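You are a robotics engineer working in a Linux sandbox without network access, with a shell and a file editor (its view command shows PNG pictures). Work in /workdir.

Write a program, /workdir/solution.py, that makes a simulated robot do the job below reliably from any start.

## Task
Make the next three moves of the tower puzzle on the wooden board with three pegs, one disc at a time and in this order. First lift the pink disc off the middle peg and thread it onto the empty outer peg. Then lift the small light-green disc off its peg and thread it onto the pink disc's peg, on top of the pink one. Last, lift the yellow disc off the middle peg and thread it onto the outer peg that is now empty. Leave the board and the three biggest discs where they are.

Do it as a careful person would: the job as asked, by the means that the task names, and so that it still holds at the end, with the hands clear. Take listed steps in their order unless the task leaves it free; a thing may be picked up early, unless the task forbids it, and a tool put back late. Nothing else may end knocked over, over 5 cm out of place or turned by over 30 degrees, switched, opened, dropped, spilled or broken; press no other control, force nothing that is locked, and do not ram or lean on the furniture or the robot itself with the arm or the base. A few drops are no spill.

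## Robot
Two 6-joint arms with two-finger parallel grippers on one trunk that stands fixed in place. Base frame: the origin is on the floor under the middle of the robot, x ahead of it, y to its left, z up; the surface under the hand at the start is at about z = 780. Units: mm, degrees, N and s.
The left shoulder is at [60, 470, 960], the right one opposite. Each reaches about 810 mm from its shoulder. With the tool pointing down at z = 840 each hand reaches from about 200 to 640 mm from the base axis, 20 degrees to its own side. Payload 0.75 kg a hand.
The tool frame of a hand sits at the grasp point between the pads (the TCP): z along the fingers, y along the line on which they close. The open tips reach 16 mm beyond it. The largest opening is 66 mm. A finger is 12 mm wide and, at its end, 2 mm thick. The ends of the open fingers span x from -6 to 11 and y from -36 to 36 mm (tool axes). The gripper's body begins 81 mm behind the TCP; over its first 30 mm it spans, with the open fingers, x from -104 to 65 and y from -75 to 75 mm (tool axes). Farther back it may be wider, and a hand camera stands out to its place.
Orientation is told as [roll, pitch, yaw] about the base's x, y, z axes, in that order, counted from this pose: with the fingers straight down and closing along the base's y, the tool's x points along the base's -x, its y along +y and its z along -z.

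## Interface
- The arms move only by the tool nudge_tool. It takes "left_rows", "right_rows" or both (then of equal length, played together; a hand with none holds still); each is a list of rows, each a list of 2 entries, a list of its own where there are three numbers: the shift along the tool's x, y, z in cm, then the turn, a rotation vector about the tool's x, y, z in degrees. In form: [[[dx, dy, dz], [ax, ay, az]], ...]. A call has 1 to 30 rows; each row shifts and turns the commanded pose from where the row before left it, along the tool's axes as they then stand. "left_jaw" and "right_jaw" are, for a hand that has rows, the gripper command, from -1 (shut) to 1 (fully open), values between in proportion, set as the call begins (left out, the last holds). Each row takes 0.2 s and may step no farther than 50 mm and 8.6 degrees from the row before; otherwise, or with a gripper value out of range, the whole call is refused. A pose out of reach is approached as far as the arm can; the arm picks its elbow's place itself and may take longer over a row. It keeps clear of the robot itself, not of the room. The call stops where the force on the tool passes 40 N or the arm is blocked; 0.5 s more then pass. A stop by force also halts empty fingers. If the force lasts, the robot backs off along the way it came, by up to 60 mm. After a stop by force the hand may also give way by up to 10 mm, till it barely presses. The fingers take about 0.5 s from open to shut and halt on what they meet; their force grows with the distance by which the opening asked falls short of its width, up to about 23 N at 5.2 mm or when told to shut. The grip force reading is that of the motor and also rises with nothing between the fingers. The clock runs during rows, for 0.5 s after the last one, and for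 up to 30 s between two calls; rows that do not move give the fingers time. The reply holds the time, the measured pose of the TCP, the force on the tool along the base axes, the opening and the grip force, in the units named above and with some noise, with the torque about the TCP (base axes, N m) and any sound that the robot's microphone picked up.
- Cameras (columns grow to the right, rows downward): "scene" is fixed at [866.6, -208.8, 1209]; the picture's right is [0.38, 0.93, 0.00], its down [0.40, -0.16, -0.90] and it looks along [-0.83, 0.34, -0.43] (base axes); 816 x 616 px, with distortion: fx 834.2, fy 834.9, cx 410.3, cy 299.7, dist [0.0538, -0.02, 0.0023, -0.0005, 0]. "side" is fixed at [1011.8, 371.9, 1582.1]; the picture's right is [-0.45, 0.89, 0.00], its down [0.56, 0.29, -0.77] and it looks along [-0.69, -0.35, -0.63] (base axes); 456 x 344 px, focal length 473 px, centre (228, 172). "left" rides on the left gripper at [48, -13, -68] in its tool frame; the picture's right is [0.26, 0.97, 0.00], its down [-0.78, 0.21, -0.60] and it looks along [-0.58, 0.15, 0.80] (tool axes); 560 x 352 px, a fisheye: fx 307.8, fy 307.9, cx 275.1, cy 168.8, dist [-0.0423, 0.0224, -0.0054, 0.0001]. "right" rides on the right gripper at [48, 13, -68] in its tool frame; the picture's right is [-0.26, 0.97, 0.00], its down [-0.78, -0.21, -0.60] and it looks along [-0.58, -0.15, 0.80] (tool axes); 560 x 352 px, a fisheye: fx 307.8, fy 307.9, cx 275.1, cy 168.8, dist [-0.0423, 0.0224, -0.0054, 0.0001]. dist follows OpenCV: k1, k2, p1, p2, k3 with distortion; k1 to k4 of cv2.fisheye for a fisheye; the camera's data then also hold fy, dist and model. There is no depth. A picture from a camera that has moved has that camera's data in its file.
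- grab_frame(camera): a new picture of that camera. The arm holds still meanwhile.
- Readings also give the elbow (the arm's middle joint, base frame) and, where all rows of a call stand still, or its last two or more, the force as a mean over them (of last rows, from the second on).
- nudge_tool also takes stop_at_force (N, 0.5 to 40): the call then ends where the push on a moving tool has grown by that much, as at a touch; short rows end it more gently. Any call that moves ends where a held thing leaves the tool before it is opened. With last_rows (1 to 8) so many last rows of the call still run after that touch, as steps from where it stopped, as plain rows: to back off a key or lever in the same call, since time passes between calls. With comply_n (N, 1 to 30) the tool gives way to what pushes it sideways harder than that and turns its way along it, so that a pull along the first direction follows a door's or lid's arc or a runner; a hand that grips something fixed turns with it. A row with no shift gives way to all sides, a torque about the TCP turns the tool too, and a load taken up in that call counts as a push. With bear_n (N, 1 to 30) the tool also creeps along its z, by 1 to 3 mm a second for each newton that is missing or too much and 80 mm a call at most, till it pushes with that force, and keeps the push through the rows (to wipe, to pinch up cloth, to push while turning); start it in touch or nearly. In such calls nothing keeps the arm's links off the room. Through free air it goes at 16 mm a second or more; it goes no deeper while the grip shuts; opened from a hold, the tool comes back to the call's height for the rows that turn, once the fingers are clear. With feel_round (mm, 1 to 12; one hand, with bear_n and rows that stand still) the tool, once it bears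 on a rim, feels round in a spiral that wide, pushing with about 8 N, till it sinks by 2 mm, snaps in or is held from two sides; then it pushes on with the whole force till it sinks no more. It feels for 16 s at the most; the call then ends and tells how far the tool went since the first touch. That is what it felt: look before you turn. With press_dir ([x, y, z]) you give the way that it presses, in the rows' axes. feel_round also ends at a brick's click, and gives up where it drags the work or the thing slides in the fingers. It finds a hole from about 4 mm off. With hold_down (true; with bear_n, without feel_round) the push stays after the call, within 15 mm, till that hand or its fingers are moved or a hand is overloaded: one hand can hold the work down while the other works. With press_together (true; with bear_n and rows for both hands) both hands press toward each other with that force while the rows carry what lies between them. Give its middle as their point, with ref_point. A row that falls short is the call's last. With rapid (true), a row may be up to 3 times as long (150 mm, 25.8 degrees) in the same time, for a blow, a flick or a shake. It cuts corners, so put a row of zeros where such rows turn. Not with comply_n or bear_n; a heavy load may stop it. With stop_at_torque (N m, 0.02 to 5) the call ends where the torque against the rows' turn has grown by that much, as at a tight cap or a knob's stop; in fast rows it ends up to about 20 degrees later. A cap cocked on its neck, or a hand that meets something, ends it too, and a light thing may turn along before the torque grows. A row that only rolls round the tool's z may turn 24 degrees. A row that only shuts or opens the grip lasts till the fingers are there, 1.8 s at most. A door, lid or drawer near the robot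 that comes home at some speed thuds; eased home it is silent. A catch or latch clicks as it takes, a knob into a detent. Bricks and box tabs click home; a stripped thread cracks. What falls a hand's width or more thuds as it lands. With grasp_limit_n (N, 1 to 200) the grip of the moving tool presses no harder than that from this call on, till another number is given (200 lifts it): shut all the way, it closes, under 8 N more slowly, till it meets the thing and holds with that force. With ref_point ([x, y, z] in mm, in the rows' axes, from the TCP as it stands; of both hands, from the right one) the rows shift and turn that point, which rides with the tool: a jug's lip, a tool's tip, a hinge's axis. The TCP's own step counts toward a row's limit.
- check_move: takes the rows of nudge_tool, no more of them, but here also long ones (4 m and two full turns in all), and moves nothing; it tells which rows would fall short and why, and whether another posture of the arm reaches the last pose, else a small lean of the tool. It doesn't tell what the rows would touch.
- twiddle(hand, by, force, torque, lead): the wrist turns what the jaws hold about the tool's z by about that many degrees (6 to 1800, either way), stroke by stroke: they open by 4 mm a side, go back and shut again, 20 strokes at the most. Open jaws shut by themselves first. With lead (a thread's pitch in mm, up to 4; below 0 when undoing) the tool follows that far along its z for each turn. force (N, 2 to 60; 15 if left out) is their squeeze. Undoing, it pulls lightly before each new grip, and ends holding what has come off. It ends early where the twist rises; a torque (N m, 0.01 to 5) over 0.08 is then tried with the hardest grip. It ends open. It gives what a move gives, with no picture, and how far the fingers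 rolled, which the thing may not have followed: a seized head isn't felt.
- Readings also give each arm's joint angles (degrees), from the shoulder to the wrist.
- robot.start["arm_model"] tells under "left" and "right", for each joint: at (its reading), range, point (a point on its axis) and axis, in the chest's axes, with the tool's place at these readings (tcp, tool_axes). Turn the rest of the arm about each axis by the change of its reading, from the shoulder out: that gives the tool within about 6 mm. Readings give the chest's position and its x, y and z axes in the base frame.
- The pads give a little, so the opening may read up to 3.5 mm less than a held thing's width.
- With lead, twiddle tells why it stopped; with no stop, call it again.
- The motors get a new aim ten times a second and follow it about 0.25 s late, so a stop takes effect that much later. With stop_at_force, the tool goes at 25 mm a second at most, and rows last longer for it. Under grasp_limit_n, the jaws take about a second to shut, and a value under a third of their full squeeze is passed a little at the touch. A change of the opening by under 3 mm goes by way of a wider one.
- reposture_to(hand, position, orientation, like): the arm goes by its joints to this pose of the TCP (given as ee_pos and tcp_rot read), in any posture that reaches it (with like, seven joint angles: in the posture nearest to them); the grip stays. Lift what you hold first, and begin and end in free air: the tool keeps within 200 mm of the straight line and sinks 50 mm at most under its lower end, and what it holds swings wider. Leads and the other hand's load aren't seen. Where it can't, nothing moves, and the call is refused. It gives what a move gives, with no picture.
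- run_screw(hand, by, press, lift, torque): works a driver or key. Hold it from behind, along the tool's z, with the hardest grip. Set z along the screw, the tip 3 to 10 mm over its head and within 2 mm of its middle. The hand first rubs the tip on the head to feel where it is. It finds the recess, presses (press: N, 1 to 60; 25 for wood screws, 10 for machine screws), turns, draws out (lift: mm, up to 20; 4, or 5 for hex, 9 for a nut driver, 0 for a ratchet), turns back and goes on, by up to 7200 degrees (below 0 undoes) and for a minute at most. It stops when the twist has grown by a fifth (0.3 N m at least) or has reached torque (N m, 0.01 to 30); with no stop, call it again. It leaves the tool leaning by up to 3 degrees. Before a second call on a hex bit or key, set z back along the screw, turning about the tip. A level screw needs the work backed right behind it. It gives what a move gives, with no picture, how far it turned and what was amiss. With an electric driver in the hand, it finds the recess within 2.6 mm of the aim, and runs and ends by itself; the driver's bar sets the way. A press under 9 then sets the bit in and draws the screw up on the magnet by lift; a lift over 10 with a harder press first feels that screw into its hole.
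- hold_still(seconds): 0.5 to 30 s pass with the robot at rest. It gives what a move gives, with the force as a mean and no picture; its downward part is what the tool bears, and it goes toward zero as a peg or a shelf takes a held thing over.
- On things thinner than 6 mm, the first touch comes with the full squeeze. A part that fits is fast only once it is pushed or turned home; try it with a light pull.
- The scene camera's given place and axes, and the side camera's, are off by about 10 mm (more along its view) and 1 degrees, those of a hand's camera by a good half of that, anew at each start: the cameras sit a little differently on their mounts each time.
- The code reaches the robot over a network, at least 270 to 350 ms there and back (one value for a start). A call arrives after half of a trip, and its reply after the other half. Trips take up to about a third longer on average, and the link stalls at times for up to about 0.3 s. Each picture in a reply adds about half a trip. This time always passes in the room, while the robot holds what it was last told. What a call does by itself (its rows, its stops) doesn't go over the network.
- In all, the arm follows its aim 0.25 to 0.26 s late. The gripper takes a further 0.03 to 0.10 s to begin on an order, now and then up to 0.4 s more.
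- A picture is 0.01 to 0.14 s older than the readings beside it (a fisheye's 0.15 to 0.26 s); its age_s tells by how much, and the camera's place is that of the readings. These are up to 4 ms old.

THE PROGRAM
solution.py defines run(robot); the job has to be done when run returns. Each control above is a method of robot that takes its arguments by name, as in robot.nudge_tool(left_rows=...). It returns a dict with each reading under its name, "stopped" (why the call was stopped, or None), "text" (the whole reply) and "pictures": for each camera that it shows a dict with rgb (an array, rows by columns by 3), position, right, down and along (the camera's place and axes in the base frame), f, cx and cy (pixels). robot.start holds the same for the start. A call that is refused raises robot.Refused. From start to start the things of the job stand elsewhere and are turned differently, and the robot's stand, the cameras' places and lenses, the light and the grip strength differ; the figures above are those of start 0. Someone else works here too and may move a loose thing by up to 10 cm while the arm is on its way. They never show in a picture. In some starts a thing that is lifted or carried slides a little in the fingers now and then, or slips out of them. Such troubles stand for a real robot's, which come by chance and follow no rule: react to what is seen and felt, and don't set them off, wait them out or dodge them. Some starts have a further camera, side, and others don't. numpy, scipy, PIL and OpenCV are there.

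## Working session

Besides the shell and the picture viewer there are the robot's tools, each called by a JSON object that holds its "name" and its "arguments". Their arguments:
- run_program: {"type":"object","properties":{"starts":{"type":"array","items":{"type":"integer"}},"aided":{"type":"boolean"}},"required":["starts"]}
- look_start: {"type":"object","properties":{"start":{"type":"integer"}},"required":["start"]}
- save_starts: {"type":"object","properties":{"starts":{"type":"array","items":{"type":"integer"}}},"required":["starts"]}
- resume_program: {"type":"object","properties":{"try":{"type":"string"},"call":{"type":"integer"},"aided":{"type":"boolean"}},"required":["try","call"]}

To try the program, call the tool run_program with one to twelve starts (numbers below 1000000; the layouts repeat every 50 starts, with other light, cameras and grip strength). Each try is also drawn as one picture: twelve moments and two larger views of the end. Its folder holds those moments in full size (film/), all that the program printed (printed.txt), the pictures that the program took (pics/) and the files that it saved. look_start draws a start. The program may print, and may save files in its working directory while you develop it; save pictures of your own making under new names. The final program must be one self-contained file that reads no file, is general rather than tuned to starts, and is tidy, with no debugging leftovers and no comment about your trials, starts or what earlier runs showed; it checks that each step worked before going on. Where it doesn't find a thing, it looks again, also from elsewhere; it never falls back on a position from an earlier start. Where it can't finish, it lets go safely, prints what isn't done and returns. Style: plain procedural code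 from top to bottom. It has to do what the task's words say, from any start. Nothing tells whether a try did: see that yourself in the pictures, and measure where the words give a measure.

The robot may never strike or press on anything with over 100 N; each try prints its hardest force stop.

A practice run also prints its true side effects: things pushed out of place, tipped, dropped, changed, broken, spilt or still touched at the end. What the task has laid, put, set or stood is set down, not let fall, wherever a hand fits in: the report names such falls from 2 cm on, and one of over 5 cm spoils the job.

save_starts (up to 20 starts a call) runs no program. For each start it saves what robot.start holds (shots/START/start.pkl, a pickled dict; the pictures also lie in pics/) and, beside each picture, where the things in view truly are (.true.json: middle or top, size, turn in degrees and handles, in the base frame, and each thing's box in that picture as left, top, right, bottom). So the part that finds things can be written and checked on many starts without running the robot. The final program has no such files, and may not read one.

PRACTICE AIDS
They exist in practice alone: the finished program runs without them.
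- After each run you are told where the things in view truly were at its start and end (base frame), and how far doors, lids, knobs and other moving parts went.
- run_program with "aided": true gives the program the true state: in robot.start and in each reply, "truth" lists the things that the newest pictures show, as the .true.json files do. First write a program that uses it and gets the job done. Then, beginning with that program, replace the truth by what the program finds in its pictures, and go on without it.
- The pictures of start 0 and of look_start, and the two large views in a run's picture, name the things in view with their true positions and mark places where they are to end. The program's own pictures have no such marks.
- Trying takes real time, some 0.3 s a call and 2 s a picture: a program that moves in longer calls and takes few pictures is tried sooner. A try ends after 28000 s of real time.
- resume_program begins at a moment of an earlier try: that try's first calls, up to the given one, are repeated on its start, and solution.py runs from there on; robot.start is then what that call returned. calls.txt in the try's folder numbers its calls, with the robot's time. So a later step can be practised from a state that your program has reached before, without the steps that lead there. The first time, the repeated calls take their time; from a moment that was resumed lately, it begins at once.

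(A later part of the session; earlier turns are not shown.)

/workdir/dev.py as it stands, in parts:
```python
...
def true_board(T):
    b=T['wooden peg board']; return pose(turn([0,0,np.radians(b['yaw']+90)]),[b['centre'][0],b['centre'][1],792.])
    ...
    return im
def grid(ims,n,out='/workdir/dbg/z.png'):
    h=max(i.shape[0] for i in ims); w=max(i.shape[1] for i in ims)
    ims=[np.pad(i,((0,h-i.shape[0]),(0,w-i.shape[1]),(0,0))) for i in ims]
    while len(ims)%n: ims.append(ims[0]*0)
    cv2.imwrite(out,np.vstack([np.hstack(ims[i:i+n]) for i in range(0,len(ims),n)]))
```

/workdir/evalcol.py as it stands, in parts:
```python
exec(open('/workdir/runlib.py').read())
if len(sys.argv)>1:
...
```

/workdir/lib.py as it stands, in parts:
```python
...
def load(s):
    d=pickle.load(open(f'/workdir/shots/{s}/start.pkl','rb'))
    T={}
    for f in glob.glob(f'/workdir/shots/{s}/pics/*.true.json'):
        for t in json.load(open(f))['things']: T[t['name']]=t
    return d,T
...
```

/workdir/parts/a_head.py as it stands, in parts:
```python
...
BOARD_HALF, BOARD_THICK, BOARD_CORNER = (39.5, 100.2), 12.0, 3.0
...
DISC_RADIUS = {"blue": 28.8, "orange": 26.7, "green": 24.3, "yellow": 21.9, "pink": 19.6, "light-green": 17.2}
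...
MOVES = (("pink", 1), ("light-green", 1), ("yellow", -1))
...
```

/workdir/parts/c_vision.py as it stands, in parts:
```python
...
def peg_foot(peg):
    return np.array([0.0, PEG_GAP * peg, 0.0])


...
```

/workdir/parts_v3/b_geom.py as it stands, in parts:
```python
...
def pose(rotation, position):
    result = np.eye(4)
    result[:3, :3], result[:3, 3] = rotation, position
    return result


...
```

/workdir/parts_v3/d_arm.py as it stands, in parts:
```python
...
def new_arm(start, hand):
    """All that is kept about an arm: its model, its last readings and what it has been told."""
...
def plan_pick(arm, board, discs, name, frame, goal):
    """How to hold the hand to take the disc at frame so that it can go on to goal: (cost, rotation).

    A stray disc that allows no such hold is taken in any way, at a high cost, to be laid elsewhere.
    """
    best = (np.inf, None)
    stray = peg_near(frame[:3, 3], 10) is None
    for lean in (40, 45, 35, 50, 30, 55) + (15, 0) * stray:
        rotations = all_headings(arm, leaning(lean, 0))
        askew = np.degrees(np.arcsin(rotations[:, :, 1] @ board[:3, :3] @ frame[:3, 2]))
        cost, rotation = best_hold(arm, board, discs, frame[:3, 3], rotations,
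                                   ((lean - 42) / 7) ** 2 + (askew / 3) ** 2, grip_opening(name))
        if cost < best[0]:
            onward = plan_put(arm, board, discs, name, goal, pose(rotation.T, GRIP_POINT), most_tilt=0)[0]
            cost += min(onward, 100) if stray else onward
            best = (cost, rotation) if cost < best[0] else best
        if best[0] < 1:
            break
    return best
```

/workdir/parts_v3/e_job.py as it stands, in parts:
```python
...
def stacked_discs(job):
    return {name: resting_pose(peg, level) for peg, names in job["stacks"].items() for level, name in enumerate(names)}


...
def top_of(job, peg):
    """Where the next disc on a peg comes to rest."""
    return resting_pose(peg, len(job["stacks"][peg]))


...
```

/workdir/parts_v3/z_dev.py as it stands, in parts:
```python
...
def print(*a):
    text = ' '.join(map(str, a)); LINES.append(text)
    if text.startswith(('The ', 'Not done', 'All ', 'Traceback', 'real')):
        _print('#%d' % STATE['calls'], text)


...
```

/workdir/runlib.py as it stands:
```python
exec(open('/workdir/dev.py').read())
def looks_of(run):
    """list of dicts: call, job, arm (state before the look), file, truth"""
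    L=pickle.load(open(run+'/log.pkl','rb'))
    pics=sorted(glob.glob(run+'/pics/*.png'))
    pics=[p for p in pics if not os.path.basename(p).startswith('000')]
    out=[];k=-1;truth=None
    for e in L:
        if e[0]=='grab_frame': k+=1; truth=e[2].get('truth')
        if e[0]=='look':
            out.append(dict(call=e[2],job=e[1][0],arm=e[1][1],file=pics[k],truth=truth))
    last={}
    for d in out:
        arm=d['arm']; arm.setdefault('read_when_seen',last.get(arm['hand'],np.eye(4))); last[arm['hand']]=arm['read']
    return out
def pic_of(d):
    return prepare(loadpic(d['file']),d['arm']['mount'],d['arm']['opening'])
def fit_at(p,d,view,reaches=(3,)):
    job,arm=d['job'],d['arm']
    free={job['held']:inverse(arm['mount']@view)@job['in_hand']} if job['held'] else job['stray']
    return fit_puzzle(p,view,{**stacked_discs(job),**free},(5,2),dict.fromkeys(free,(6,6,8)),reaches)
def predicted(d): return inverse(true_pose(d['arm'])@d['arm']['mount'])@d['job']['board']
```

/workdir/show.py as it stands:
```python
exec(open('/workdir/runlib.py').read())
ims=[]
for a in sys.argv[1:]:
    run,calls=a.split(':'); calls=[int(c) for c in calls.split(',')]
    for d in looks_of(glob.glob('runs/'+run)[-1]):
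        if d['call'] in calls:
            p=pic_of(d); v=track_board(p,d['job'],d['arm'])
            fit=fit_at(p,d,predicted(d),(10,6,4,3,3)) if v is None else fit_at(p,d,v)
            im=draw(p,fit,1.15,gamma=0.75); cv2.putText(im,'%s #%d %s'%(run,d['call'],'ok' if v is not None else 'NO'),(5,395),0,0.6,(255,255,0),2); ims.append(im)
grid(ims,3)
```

```bash
cd /workdir && sed -n '/FAULT drop/,$p' runs/010_start14/trace.txt | cut -c1-200 | head -48; echo; sed -n '/#34 The/,$p;' runs/010_start21/trace.txt | head -0; awk '/FAULT pretended/{c++} c>=4' runs/010_start21/trace.txt | cut -c1-200 | head -44
```

```text
The FAULT drop pink [ -0.3   1.8 104.4]
The pink disc: it slipped out of the fingers.
jaw 49.2 -> 48.6 0.0 t 44.3
jaw 66.0 -> 65.7 0.0 t 47.8
  #33 n1 q0.94 p0.97/141 at[-86.5   2.8 178. ] d[ 6.   5.9 -2.9]  P(308,75,861)/0
PLAN pick pink left 5.4 lean 40 heading -0 roll 0 board [306.8  84.8] err 2.9 [ 0.5 -4.8 -1.9]
jaw 49.2 -> 48.6 0.1 t 52.3
go [  0.    0.  157.8] [-0.3  1.2  1. ] 
  #36 n1 q1.00 p1.00/113 at[ -4.6  -2.5 162.3] d[-4.3 -3.7  3.5] 
go [  0.    0.  124.6] [ 1.7 -0.7 -1.6] 
  #38 n1 q0.98 p0.98/224 at[  0.7  -2.1 122.7] d[-1.1 -1.4 -0.2] 
go [ 0.   0.  86.9] [ 0.9 -0.2  0.4] 
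  #40 n1 q0.99 p0.98/251 at[-0.  -1.1 86.1] d[-0.9 -0.9 -1.2] 
go [  0.    0.  100.9] [-0.2  1.2 -0.6] 
go [ 0.   0.  80.9] [0.2 1.1 0.3] 
go [ 0.   0.  69.4] [ 0.9 -0.3  0. ] 
  #44 n1 q0.98 p1.00/239 at[ 0.2 -0.8 68.6] d[-0.7 -0.5 -0.8] 
jaw 24.2 -> 37.2 33.1 t 67.5
  #46 n1 q0.98 p1.00/244 at[ 0.5 -0.1 69.5] d[-0.1 -0.2  0.6] D0.97 tilt[-0.7  1.5] hand[3.3 0.3 9.6] w37.2  P(309,73,862)/1
go [ 0.   0.  75.5] [-1.  -1.8  0. ] 
go [  0.   0. 103.] [ 0.4 -1.   0.4] 
  #49 n1 q0.99 p0.99/242 at[  1.3  -0.3 104.4] d[1.  0.7 0.9] D1.00 tilt[-0.9  1.4] hand[3.4 0.3 9.5] w37.2  P(310,73,897)/1 W(309,73,852)/0-92.0
go [  0.    0.  131.1] [-0.4  0.9  0.2] 
  #51 n1 q0.99 p0.99/189 at[  0.6   1.6 132. ] d[0.9 0.6 0.7] D1.00 tilt[-1.4  1.2] hand[3.3 0.4 9.6] w37.2  P(309,75,924)/1
go [  0.    0.  157.8] [-0.6  0.2 -0.3] 
  #53 n1 q1.00 p1.00/118 at[ -0.4   1.1 157.1] d[0.5 0.9 0.5] D0.98 tilt[-0.9 17.1] hand[ 4.2  0.3 10. ] w36.0  P(308,74,950)/17
The pink disc: it has turned in the fingers.
  !! #54 nudge_tool stopped in row 6 (left hand): the held thing left the tool; the commanded pose is now the measured one ['heard: thud, thud', 'stopped in row 6 (left hand): the held thing left the 
  #55 n1 q0.84 p0.99/112 at[-79.7   2.1 181.3] d[ 5.2  4.8 -3.8] D0.00! tilt[17.9 18.1] hand[ 4.2  0.3 10. ] w23.7  P(21,393,33)/36
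PLAN put 7.5 lean 39 heading -31 roll 17
go [  0.   68.  159.4] [-0.3  0.8 -0.6] 
The pink disc: it slipped out of the fingers.
jaw 49.2 -> 48.6 0.1 t 86.3
jaw 66.0 -> 65.7 0.0 t 87.9
  #61 n1 q0.98 p0.98/132 at[-90.9  -3.8 176.7] d[-0.4  0.1 -0.9]  P(1135,1009,10)/6
SPOT pink None
room scene (array([318.9,  76.4]), np.float64(-1.8))  P(1134,1009,10)/1
SPOT pink None
room side (array([319.7,  73.4]), np.float64(-2.9))  P(1134,1009,8)/0
SPOT pink None
  #65 n1 q0.98 p1.00/126 at[-90.9 117.4 183.4] d[1.6 1.5 1.1] 
SPOT pink None
  #67 n12 q0.93 p0.90/105 at[ -91.9 -123.7  178.5] d[-3.4 -1.  -1. ] 
SPOT pink None
  #69 n1 q0.99 p0.98/61 at[ 18.   -0.4 178.5] d[ 1.2  2.5 -0.6] 
SPOT pink None
  #71 n1 q0.99 p0.98/124 at[-147.6   -4.1  180.8] d[ 0.8 -4.5  0.7] 
SPOT pink None

The pink disc: FAULT pretended trouble.
  #35 n1 q0.98 p1.00/59 at[-95.8  -0.2 184.7] d[0.1 0.1 0.3] D1.00 tilt[22.5  2.2] hand[ 4.  -0.1 10.1] w37.8 
PLAN put 0.0 lean 40 heading -0 roll 1
PLAN put 0.0 lean 40 heading -0 roll 1
PLAN put 1.2 lean 40 heading -10 roll 1
PLAN put 0.0 lean 40 heading -5 roll 1
PLAN put 16.0 lean 40 heading 120 roll 1
PLAN put 26.5 lean 40 heading 110 roll 1
go [-85.  -60.  157.8] [-0.3 -0.6 -2.4] 
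  #38 n1 q0.99 p0.98/122 at[-81.9 -61.6 155.3] d[ 3.3 -1.1  0.1] D1.00 tilt[-1.2 -0.4] hand[ 3.9 -0.  10.3] w37.8  P(336,-190,947)/1
go [-85. -60.  87.] [ 0.  -0.8 -0.7] 
  #40 n1 q0.98 p0.97/103 at[-84.2 -59.2  88. ] d[0.9 1.5 1.6] D0.96 tilt[-0.4  0. ] hand[ 4.   0.  10.2] w37.8  P(335,-188,880)/0
go [-85.  -60.   26.9] [ 1.2 -1.1 -1.1] 
  #42 n1 q0.99 p0.99/97 at[-81.4 -60.6  26.4] d[2.  0.6 0.8] D0.97 tilt[-0.4  0.3] hand[ 3.8 -0.1 10.6] w37.8  P(337,-189,818)/0
go [-85. -60.  -3.] [ 1.6 -1.1  0.4] 
  #44 n1 q1.00 p0.98/63 at[-83.7 -60.1  -2.4] d[-0.3  1.   0.3] D1.00 tilt[-0.8 -0.2] hand[ 3.7 -0.1 10.7] w37.8  P(335,-188,790)/1
jaw 49.2 -> 48.7 0.1 t 64.4
jaw 66.0 -> 65.7 0.1 t 69.0
  #49 n1 q0.98 p0.99/139 at[-98.9  -3.8 177.4] d[-5.6 -2.6 -3. ]  P(335,-188,788)/0
SPOT pink (array([-83.1, -59.9,  -4.5]), array([ 0., -0.,  1.]))
  #51 n1 q0.99 p1.00/87 at[-172.3  -64.7  180.5] d[ 0.4  0.1 -0.2] 
SPOT pink (array([-83.4, -59.6,  -4.4]), array([-0.,  0.,  1.]))
PLAN pick pink right 1.4 lean 40 heading -0 roll 0 board [ 417.3 -127.4] err -0.2 [-0.8  1.1 -2.4]
jaw 49.2 -> 48.7 0.0 t 76.0
go [-83.4 -59.6 157.8] [ 0.1  1.6 -0.8] 
  #55 n1 q0.99 p0.99/146 at[-80.7 -58.4 158. ] d[ 2.6 -0.4  1. ] D0.00! tilt[-0.2  0.2] stray[-83.4 -59.6  -4.4] 
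  #56 n1 q0.99 p0.99/146 at[-80.6 -58.2 158.1] d[0.1 0.2 0.1] D0.00! tilt[-0.2  0.2] stray[-83.4 -59.6  -4.4] 
The pink disc: the camera has lost sight of it.
jaw 49.2 -> 48.7 0.1 t 82.4
jaw 66.0 -> 65.7 0.0 t 83.8
  #60 n1 q0.99 p0.99/141 at[-96.1  -2.8 179.4] d[-3.1 -0.1 -1. ] 
SPOT pink None
room scene (array([ 428.2, -135.8]), np.float64(-3.2)) 
SPOT pink (array([-81.2, -61.9,  -4.2]), array([0., 0., 1.]))
  #63 n1 q0.99 p1.00/86 at[-171.8  -68.2  183.1] d[0.5 0.4 0.1] 
SPOT pink (array([-83.3, -59.7,  -4.4]), array([-0.,  0.,  1.]))
PLAN pick pink right 1.3 lean 40 heading -0 roll 0 board [ 417.3 -127.5] err 0.0 [-0.8  1.1 -2.4]
jaw 49.2 -> 48.7 0.1 t 92.9
go [-83.3 -59.7 157.8] [ 0.7  0.5 -1.1] 
  #67 n1 q0.99 p0.99/146 at[-80.1 -59.8 157.5] d[ 2.5 -0.7  0.8] D0.00! tilt[-0.1  0. ] stray[-83.3 -59.7  -4.4] 
  #68 n1 q0.99 p0.99/147 at[-80.1 -59.9 157.4] d[ 0.  -0.1 -0.1] D0.00! tilt[-0.1  0. ] stray[-83.3 -59.7  -4.4] 
The pink disc: the camera has lost sight of it.
jaw 49.2 -> 48.7 0.1 t 99.4
jaw 66.0 -> 65.7 0.0 t 100.8
```

```bash
cd /workdir && sed -n '/FAULT drop/,$p' runs/010_start7/trace.txt | cut -c1-200 | head -30; echo;  sed -n '/FAULT drop/,$p' runs/010_start5/trace.txt | cut -c1-200 | head -16; echo; sed -n '/FAULT drop/,$p' runs/010_start0/trace.txt | cut -c1-200 | head -14
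```

```text
The FAULT drop light-green [ -0.9 -20.1 155.9]
  !! #89 nudge_tool None ['heard: thud']
The light-green disc: it slipped out of the fingers.
jaw 44.4 -> 44.5 0.0 t 130.6
jaw 66.0 -> 65.5 0.1 t 132.2
  #94 n1 q0.99 p1.00/131 at[-84.5  -7.1 177. ] d[ 5.  -7.  -2.6]  S(441,-115,800)/180
SPOT light-green (array([ 22.5, -74.1,   7.4]), array([ 0., -0.,  1.]))
  #96 n1 q0.98 p0.99/116 at[-69.3 -74.  181.6] d[1.4 0.2 0.2] 
SPOT light-green (array([ 21.7, -74. ,   7.5]), array([ 0., -0.,  1.]))
PLAN pick light-green right 5.4 lean 50 heading 5 roll 0 board [421.  -47.2] err 1.4 [-1.4 -2.7  3.6]
jaw 44.4 -> 44.5 0.1 t 140.9
go [ 21.7 -74.  158.2] [-0.3 -0.4  0.1] 
  #100 NOBOARD n2 none at[ 21.4 -74.5 158.3] d[0. 0. 0.] D0.00! tilt[ 0.2 -0. ] stray[ 21.7 -74.    7.5] 
  #101 NOBOARD n2 none at[ 21.4 -74.5 158.3] d[0. 0. 0.] D0.00! tilt[ 0.2 -0. ] stray[ 21.7 -74.    7.5] 
The light-green disc: the camera has lost sight of it.
jaw 44.4 -> 44.5 0.1 t 147.7
jaw 66.0 -> 65.5 0.2 t 149.3
  #105 n1 q0.98 p0.99/138 at[-89.5  -1.8 178.5] d[-1.6 -0.1 -0.7] 
SPOT light-green (array([ 22.5, -74.1,   7.5]), array([ 0., -0.,  1.]))
  #107 n1 q0.98 p1.00/118 at[-69.1 -73.1 182.9] d[1.2 0.1 0.3] 
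SPOT light-green (array([ 24.5, -74. ,   2.1]), array([-0.1,  0.3,  0.9]))
PLAN pick light-green right inf none board [421.3 -47.2] err 0.9 [-1.3 -2.5  3.5]
PLAN pick light-green left inf none board [421.3 -47.2] err 0.0 [0. 0. 0.]
The light-green disc: neither arm can get at it.
jaw 44.4 -> 44.5 0.1 t 158.0
jaw 66.0 -> 65.5 0.1 t 159.7
  #111 n1 q0.98 p1.00/126 at[-88.3  -6.4 181.5] d[-1.  -0.3 -0.1] 
SPOT light-green (array([ 22.5, -74.1,   7.5]), array([ 0., -0.,  1.]))
  #113 n1 q0.98 p0.98/118 at[-67.4 -77.1 183.8] d[1.3 0.1 0.4] 
SPOT light-green (array([ 24. , -73.9,   3.6]), array([-0.1,  0.1,  1. ]))

The FAULT drop yellow [  0.2 -41.1 157.1]
The yellow disc: it slipped out of the fingers.
jaw 53.8 -> 53.4 0.1 t 192.9
jaw 66.0 -> 66.0 0.1 t 194.5
  #140 n1 q0.96 p1.00/123 at[-89.1  -0.9 180.6] d[ 2.4  1.  -2. ]  Y(377,28,800)/0
SPOT yellow (array([ 28.7, -43.1,   7.5]), array([0., 0., 1.]))
  #142 n1 q0.96 p0.99/146 at[-61.1 -43.2 180.9] d[0.8 1.  0.1] 
SPOT yellow (array([ 28.2, -43.5,   7.5]), array([0., 0., 1.]))
PLAN pick yellow left inf none board [350.9  79.7] err 2.2 [-0.1 -2.4 -1.1]
PLAN pick yellow right inf none board [350.9  79.7] err 0.0 [0. 0. 0.]
The yellow disc: neither arm can get at it.
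jaw 53.8 -> 54.1 0.0 t 202.1
jaw 66.0 -> 66.0 0.1 t 203.5
  #146 n1 q0.97 p1.00/119 at[-92.   -3.2 182. ] d[-0.5 -1.  -0.3] 
SPOT yellow (array([ 28.6, -43. ,   7.5]), array([0., 0., 1.]))
  #148 n1 q0.96 p0.99/146 at[-61.8 -43.8 182.1] d[0.5 1.  0. ] 

The FAULT drop pink [ -0.9  34.9 159.7]
  !! #36 nudge_tool None ['heard: thud']
The pink disc: it slipped out of the fingers.
jaw 49.2 -> 48.8 0.0 t 54.3
jaw 66.0 -> 66.0 0.0 t 55.9
  #40 n1 q0.99 p1.00/128 at[-89.3  -3.1 180.1] d[ 0.7  0.4 -0.8]  P(129,-3,148)/0
SPOT pink None
room scene (array([438.4,  17. ]), np.float64(-2.5)) 
SPOT pink None
room side (array([423.6,  -0.7]), np.float64(-0.2)) 
SPOT pink None
  #44 n1 q0.99 p0.99/124 at[-91.  114.9 183.7] d[ 0.2  0.2 -0. ] 
SPOT pink None
  #46 n1 q0.98 p0.99/111 at[-117.6  -71.7  179.8] d[-0.2 -0.6  1. ] 
```

```bash
cd /workdir && cat > rolls.py <<'E'
import pickle,glob,sys,numpy as np
np.set_printoptions(precision=1,suppress=True,linewidth=200)
for run in sorted(sum([glob.glob(a) for a in sys.argv[1:]],[])):
    L=pickle.load(open(run+'/log.pkl','rb')); seq=[]; clock=0; force=0
    for e in L:
        if e[0]=='look':
            job,arm=e[1]
            if job.get('held') and 'in_hand' in job:
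                n=job['in_hand'][:3,2]; seq.append((e[2],clock,job['held'],np.degrees(np.arcsin(n[1])),np.degrees(np.arctan2(n[0],-n[2])),job['in_hand'][:3,3],arm['opening'],force[arm['hand']+'_gripper_force']))
        elif len(e)==3 and isinstance(e[2],dict): clock=e[2]['clock']; force=e[2]
    for name in ('pink','light-green','yellow'):
        s=[x for x in seq if x[2]==name]
        if s and (np.ptp([x[3] for x in s])>5 or np.ptp([x[4] for x in s])>6 or np.ptp([x[6] for x in s])>0.9):
            print(run[5:],name,'F%.0f'%s[0][7],' '.join('%.0fs:%.0f/%.0f w%.1f'%(x[1],x[3],x[4],x[6]) for x in s), s[1][5],s[-1][5])
E
python3 rolls.py 'runs/006*' 'runs/008*' 'runs/009*' 'runs/010*' 2>&1 | cut -c1-420
```

```text
Traceback (most recent call last):
  File "/workdir/rolls.py", line 10, in <module>
    elif len(e)==3 and isinstance(e[2],dict): clock=e[2]['clock']; force=e[2]
                                                    ~~~~^^^^^^^^^
KeyError: 'clock'
```

```bash
cd /workdir; sed -n 50,58p runs/010_start14/calls.txt | cut -c1-300; ls runs/010_start14 runs/010_start14/film
```

```text
50 74.2 s nudge_tool
51 74.5 s grab_frame
52 77.0 s nudge_tool
53 77.2 s grab_frame
54 79.6 s nudge_tool
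55 79.9 s grab_frame
56 83.2 s nudge_tool
57 84.7 s nudge_tool
58 86.3 s nudge_tool
runs/010_start14:
calls.txt
film
film.png
log.pkl
pics
printed.txt
solution.py
trace.txt

runs/010_start14/film:
00_0s.png
01_6s.png
02_16s.png
03_35s.png
04_46s.png
05_60s.png
06_72s.png
07_83s.png
08_92s.png
09_111s.png
10_128s.png
11_141s.png
```

```bash
cd /workdir; sed -i "s/elif len(e)==3 and isinstance(e\[2\],dict):/elif len(e)==3 and isinstance(e[2],dict) and 'clock' in e[2]:/" rolls.py; python3 rolls.py 'runs/006*' 'runs/008*' 'runs/009*' 'runs/010*' 2>&1 | cut -c1-420
```

```text
006_start10 pink F28 35s:0/-35 w37.2 39s:3/-35 w37.2 42s:3/-35 w37.2 44s:3/-35 w37.2 48s:3/-35 w36.5 51s:14/-35 w36.5 53s:14/-35 w36.5 55s:14/-35 w36.5 58s:14/-35 w36.1 61s:14/-35 w36.1 64s:15/-35 w36.1 66s:14/-35 w36.1 68s:14/-34 w36.1 70s:14/-34 w36.1 72s:14/-34 w36.1 74s:14/-34 w36.1 [ 6.5  0.1 10.2] [ 6.8  0.1 11. ]
006_start3 pink F33 35s:-1/-45 w37.7 39s:1/-44 w37.7 42s:1/-44 w37.7 44s:1/-45 w37.3 51s:1/-44 w36.3 51s:12/-45 w36.3 51s:12/-45 w36.3 57s:12/-45 w36.3 57s:12/-45 w36.3 57s:12/-45 w36.3 65s:12/-45 w36.3 65s:12/-45 w36.3 65s:12/-45 w36.3 70s:12/-45 w36.3 70s:12/-45 w36.3 70s:12/-45 w36.3 76s:12/-45 w36.3 76s:12/-45 w36.3 76s:12/-45 w36.3 81s:12/-45 w36.3 81s:12/-45 w36.3 81s:12/-45 w36.3 88s:12/-45 w36.3 88s:12/-45 w3
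008_start14 light-green F33 104s:-1/-40 w33.0 108s:1/-39 w33.0 110s:4/-42 w33.0 113s:3/-42 w33.0 115s:1/-40 w33.0 118s:1/-39 w33.0 120s:1/-39 w32.4 125s:5/-39 w31.2 128s:21/-39 w31.2 130s:21/-39 w31.2 132s:21/-39 w31.2 134s:22/-39 w31.2 137s:22/-40 w31.2 139s:22/-39 w31.2 142s:22/-39 w31.2 144s:22/-39 w31.2 146s:22/-39 w31.2 148s:22/-40 w31.2 150s:22/-39 w31.2 152s:22/-40 w31.2 [ 5.1  0.1 10.2] [ 5.3  0.4 12.1]
008_start3 pink F33 39s:-0/-30 w38.0 43s:1/-30 w38.0 46s:1/-30 w38.0 48s:1/-30 w38.0 53s:1/-30 w37.3 55s:2/-30 w37.3 57s:2/-30 w37.3 60s:2/-30 w37.3 62s:2/-30 w37.3 65s:2/-30 w37.3 68s:2/-30 w36.8 71s:6/-29 w36.8 73s:6/-28 w36.8 [ 5.2  0.2 10.3] [ 6.   0.3 11.5]
008_start7 pink F30 35s:-0/-55 w37.8 39s:1/-54 w37.8 42s:1/-55 w37.8 44s:1/-55 w37.2 47s:1/-55 w37.2 49s:1/-55 w37.2 51s:1/-55 w37.2 53s:1/-55 w37.2 56s:1/-55 w36.0 58s:17/-55 w36.0 61s:17/-55 w36.0 64s:16/-55 w36.5 67s:13/-55 w36.5 69s:13/-55 w36.5 71s:13/-54 w36.5 73s:13/-54 w36.5 75s:13/-54 w36.5 78s:13/-55 w36.2 80s:13/-54 w36.2 80s:13/-55 w36.2 84s:13/-55 w36.2 86s:13/-55 w36.2 88s:13/-55 w36.2 88s:13/-55 w36.2 
009_start315 yellow F26 235s:-0/-50 w42.5 238s:3/-56 w41.7 242s:1/-55 w41.7 244s:1/-56 w41.7 247s:1/-56 w41.7 250s:1/-56 w41.7 254s:1/-55 w41.7 256s:1/-55 w41.7 258s:1/-56 w41.7 261s:1/-55 w41.7 263s:1/-55 w41.7 266s:1/-56 w41.7 269s:1/-56 w41.7 272s:1/-56 w41.7 275s:1/-55 w41.7 277s:1/-56 w41.7 280s:1/-55 w41.7 [5.9 0.6 8.2] [ 4.4 -0.3  8.2]
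010_start14 pink F33 35s:0/-40 w37.8 39s:-0/-39 w37.8 68s:-0/-40 w37.2 72s:1/-39 w37.2 74s:1/-39 w37.2 77s:1/-39 w36.0 80s:17/-40 w23.7 [ 4.3  0.3 10.6] [ 4.2  0.3 10. ]
```

```bash
cd /workdir && python3 - <<'E'
import pickle,glob,numpy as np
for run in sorted(glob.glob('runs/00[689]*')+glob.glob('runs/01*')):
    L=pickle.load(open(run+'/log.pkl','rb')); F=[];W={}
    for e in L:
        if e[0]=='nudge_tool':
            for h in ('left','right'):
                if e[2][h+'_gripper_force']>10: F.append(e[2][h+'_gripper_force'])
        if e[0]=='look' and e[1][0].get('held') and 'in_hand' in e[1][0]:
            W.setdefault(e[1][0]['held'],[]).append(np.degrees(np.arcsin(e[1][0]['in_hand'][1,2])))
    print('%-14s F %.0f'%(run[5:],np.median(F)),' '.join('%s %.0f..%.0f'%(k[0],min(v),max(v)) for k,v in W.items()))
E
```

```text
006_start10    F 28 p 0..15 l -1..1 y -1..0
006_start13    F 33 p -0..0 l -0..1 y -1..0
006_start3     F 33 p -1..12
006_start30    F 33 p -0..0 l 0..1 y -1..-0
008_start14    F 33 p 0..1 l -1..22 y -0..1
008_start2     F 28 p 1..5 l -0..1 y -1..0
008_start20    F 23 p 0..1 l -1..1 y -1..0
008_start21    F 31 p -0..1 l -0..2 y 0..0
008_start24    F nan 
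008_start3     F 33 p -0..6 l -1..2 y -1..0
008_start31    F 22 p -0..-0 l -0..2 y -0..2
008_start34    F 27 p -1..-0 l -0..1 y -0..0
008_start39    F 23 p -0..1 l -0..3 y 0..2
008_start41    F 26 p -0..-0 l -0..1 y 0..1
008_start5     F 33 p -0..-0 l -1..0 y -0..0
008_start7     F 30 p -0..17 l -2..0 y -0..0
009_start118   F 29 p -0..0 l -2..0 y -0..-0
009_start161   F 33 p -0..-0 l -1..1 y -1..0
009_start208   F 33 p 0..1 l 0..2 y -0..1
009_start24    F 26 p -0..0 l -1..2 y 0..1
009_start262   F 27 p -0..1 l 0..2 y -0..0
009_start29    F 33 p -0..-0 l -0..2 y 0..0
009_start315   F 26 p -0..1 l -0..0 y -0..3
009_start380   F 28 p -0..0 l -0..4 y 0..1
009_start436   F 29 p -0..1 l -0..1 y -0..-0
009_start499   F 31 p -1..-0 l -0..2 y -1..-0
009_start53    F 33 p -1..0 l -2..-0 y -1..-0
009_start7     F 30 p 0..1 l 0..1 y -2..-0
010_start0     F 23 p -0..-0
010_start14    F 33 p -0..17
010_start21    F 31 p 0..1
010_start29    F 33 p 0..1 l -1..1 y -1..-0
010_start5     F 33 p 0..1 l -0..2 y -1..-0
010_start7     F 30 p -0..0 l 0..1
numpy/_core/fromnumeric.py:3860: RuntimeWarning: Mean of empty slice.
  return _methods._mean(a, axis=axis, dtype=dtype,
numpy/_core/_methods.py:144: RuntimeWarning: invalid value encountered in scalar divide
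  ret = ret.dtype.type(ret / rcount)
```

```bash
cd /workdir && cat > cover.py <<'E'
exec(open('/workdir/runlib.py').read())
d,T=load(0); arms=[new_arm(d,h) for h in ('left','right')]
if len(sys.argv)>2: print(arms[0]['range'],arms[1]['range'])
rng=np.random.default_rng(1); res=[]
S=[{-1:['light-green'],0:['blue','orange','green','yellow'],1:[]},{-1:[],0:['blue','orange','green','yellow'],1:['pink']},{-1:[],0:['blue','orange','green'],1:['pink','light-green']}]
img=np.full((700,600,3),255,np.uint8); cv2.rectangle(img,(300-79,350-200),(300+79,350+200),(0,0,0))
t=time.time()
while len(res)<int(sys.argv[1]):
    s=rng.integers(50); B=true_board(load(s)[1]); k=rng.integers(3); name,target=MOVES[k]
    job={'stacks':S[k],'stray':{}}; discs=stacked_discs(job); R=DISC_RADIUS[name]
    c=rng.normal(size=2)*[45,65]
    inside=np.all(np.abs(c)<BOARD_HALF)
    if not inside:
        if np.all(np.abs(c)<np.array(BOARD_HALF)+R): continue
    if any(np.linalg.norm(c-peg_foot(p)[:2])<R+(DISC_RADIUS[S[k][p][0]] if S[k][p] else 5.4) for p in (-1,0,1)): continue
    f=pose(np.eye(3),np.r_[c,7.65-(0 if inside else 12)])
    h=min((plan_pick(a,B,discs,name,f,top_of(job,target)[:3,3]) for a in arms),key=lambda x:x[0])
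    res.append((inside,c[0]>0,h[0]))
    col=(0,0,255) if not np.isfinite(h[0]) else (0,160,255) if h[0]>100 else (0,160,0)
    cv2.circle(img,(int(300+2*c[0]),int(350-2*c[1])),5,col,-1)
    if np.isfinite(h[0]): cv2.putText(img,'%d/%d'%(round(np.degrees(np.arccos(-h[1][2,2]))*np.sign(-h[1][2,0]+1e-9)),round(np.degrees(np.arctan2(-h[1][0,1],h[1][1,1])))),(int(306+2*c[0]),int(354-2*c[1])),0,0.3,(0,0,0))
r=np.array(res,float)
for i in (1,0):
    for far in (0,1):
        m=(r[:,0]==i)&(r[:,1]==far); print('board' if i else 'table','far' if far else 'near',m.sum(),'any',np.isfinite(r[m,2]).sum(),'direct',(r[m,2]<100).sum())
print((time.time()-t)/len(res)); cv2.imwrite('dbg/z.png',img)
E
python3 cover.py 100 x
```

```text
[[-175.  175.]
 [-104.   70.]
 [   2.  178.]
 [-175.  175.]
 [-105.  126.]
 [-175.  175.]] [[-175.  175.]
 [-104.   70.]
 [   2.  178.]
 [-175.  175.]
 [-105.  126.]
 [-175.  175.]]
board near 16 any 16 direct 16
board far 18 any 13 direct 13
table near 37 any 37 direct 35
table far 29 any 28 direct 27
0.33388646841049197
```

```bash
cd /workdir && sed -i 's/for lean in (40, 45, 35, 50, 30, 55) + (15, 0) \* stray:/for lean in (40, 45, 35, 50, 30, 55) + (15, 0, 62, -15, -25, -35, -45) * stray:/' parts/d_arm.py && python3 cover.py 200
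```

```text
board near 24 any 24 direct 24
board far 35 any 29 direct 28
table near 79 any 79 direct 74
table far 62 any 54 direct 50
0.43523011684417723
```

View /workdir/dbg/z.png

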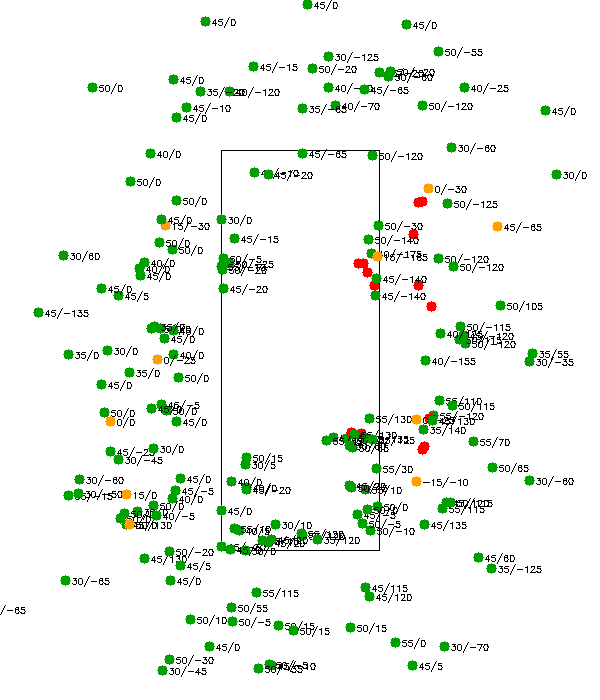

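```bash
cd /workdir && sed -n '/FAULT shift.*held/,$p' runs/010_start29/trace.txt | cut -c1-200 | head -28; python3 show.py 010_start29:109,112,114,118,119,121
```

```text
The FAULT shift ('shift', 'light-green', 'held', -60, -40, 0)
go [  0.   68.  157.8] [-0.7  1.1 -2.2] 
  #109 NOBOARD n12 q0.59 p0.33/84 at[ -0.6  69.1 155.6] d[0. 0. 0.] D1.00 tilt[ 0.3 -0.2] hand[ 5.3  0.1 11.3] w33.0  S(327,57,949)/0
  #110 NOBOARD n12 q0.60 p0.34/85 at[ -0.5  69.1 155.6] d[0. 0. 0.] D1.00 tilt[ 0.1 -0.2] hand[ 5.3  0.1 11.4] w33.0  S(327,57,950)/0
The light-green disc: the camera has lost sight of it.
  #112 NOBOARD n12 q0.32 p0.19/99 at[-90.7  -3.8 178.9] d[0. 0. 0.] D0.97 tilt[31.1  1. ] hand[ 5.1  0.1 11.8] w33.0  S(228,-17,975)/32
room scene (array([373. ,  11.7]), np.float64(-3.3))  S(228,-17,976)/32
  #115 n1 q0.95 p1.00/38 at[-103.4   -6.6  186.4] d[-10.3  -4.1   3.9] D0.90 tilt[32.3  0.9] hand[ 5.2  0.1 11.6] w33.0  S(280,22,978)/33
PLAN put 0.2 lean 49 heading -10 roll -0
go [  0.   68.  158.3] [1.3 0.5 0.1] 
  #118 NOBOARD n17 q0.05 p0.02/61 at[  1.3  68.5 158.5] d[0. 0. 0.] D1.00 tilt[0.1 0. ] hand[ 5.2  0.1 11.6] w33.0  S(394,97,949)/1
  #119 NOBOARD n17 q0.03 p0.00/61 at[  1.3  68.5 158.5] d[0. 0. 0.] D1.00 tilt[ 0.1 -0. ] hand[ 5.2  0.1 11.6] w33.0  S(394,98,949)/1
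The light-green disc: the camera has lost sight of it.
  #121 n1 q0.98 p1.00/47 at[-90.9  -2.9 180.2] d[-0.7  0.2 -0.3] D0.94 tilt[31.3  0.9] hand[ 5.1  0.1 11.7] w33.0  S(294,25,972)/32
PLAN put 0.2 lean 50 heading -10 roll -0
go [  0.   68.  158.2] [-1.7  0.9 -1.6] 
  #124 n12 q0.54 p0.05/55 at[  0.6  74.6 155.3] d[ 2.2  5.7 -1.3] D1.00 tilt[ 0.2 -0.5] hand[ 5.   0.1 11.7] w33.0  S(392,98,946)/0
PLAN put 0.2 lean 50 heading -10 roll -1
go [  0.   68.  146.8] [-0.5  0.8 -0.5] 
  #126 n1 q1.00 p1.00/34 at[  1.9  69.  145.8] d[ 2.5  0.2 -0.5] D1.00 tilt[0.  0.1] hand[ 5.   0.1 11.7] w33.0  S(391,92,938)/0
go [  0.   68.  146.8] [0.8 0.6 1.2] 
  #128 n1 q1.00 p1.00/36 at[  0.7  68.6 148. ] d[-0.1 -0.   0. ] D1.00 tilt[-0.1  0.2] hand[ 5.1  0.1 11.7] w33.0  S(390,92,940)/0
go [  0.   68.  124.8] [-0.3 -0.   0.3] 
  #130 n1 q1.00 p1.00/48 at[  0.   68.4 126.1] d[0.5 0.5 1. ] D1.00 tilt[-0.1 -0.4] hand[ 5.1  0.1 11.5] w33.0  S(389,92,918)/0
go [  0.   68.  102.8] [-1.1 -1.1 -0.4] 
  #132 n1 q0.99 p1.00/105 at[ -0.8  67.3 102.3] d[ 0.1  0.4 -0.1] D1.00 tilt[-0.3  0.1] hand[ 5.   0.1 11.7] w33.0  S(389,90,894)/0
go [ 0.  68.  79.2] [ 0.4  0.  -0.7] 
  #134 n1 q1.00 p1.00/140 at[ 0.8 68.5 79.1] d[0.4 0.4 0.6] D1.00 tilt[-0.8  0. ] hand[ 5.   0.1 11.8] w33.0  S(390,91,871)/0
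```

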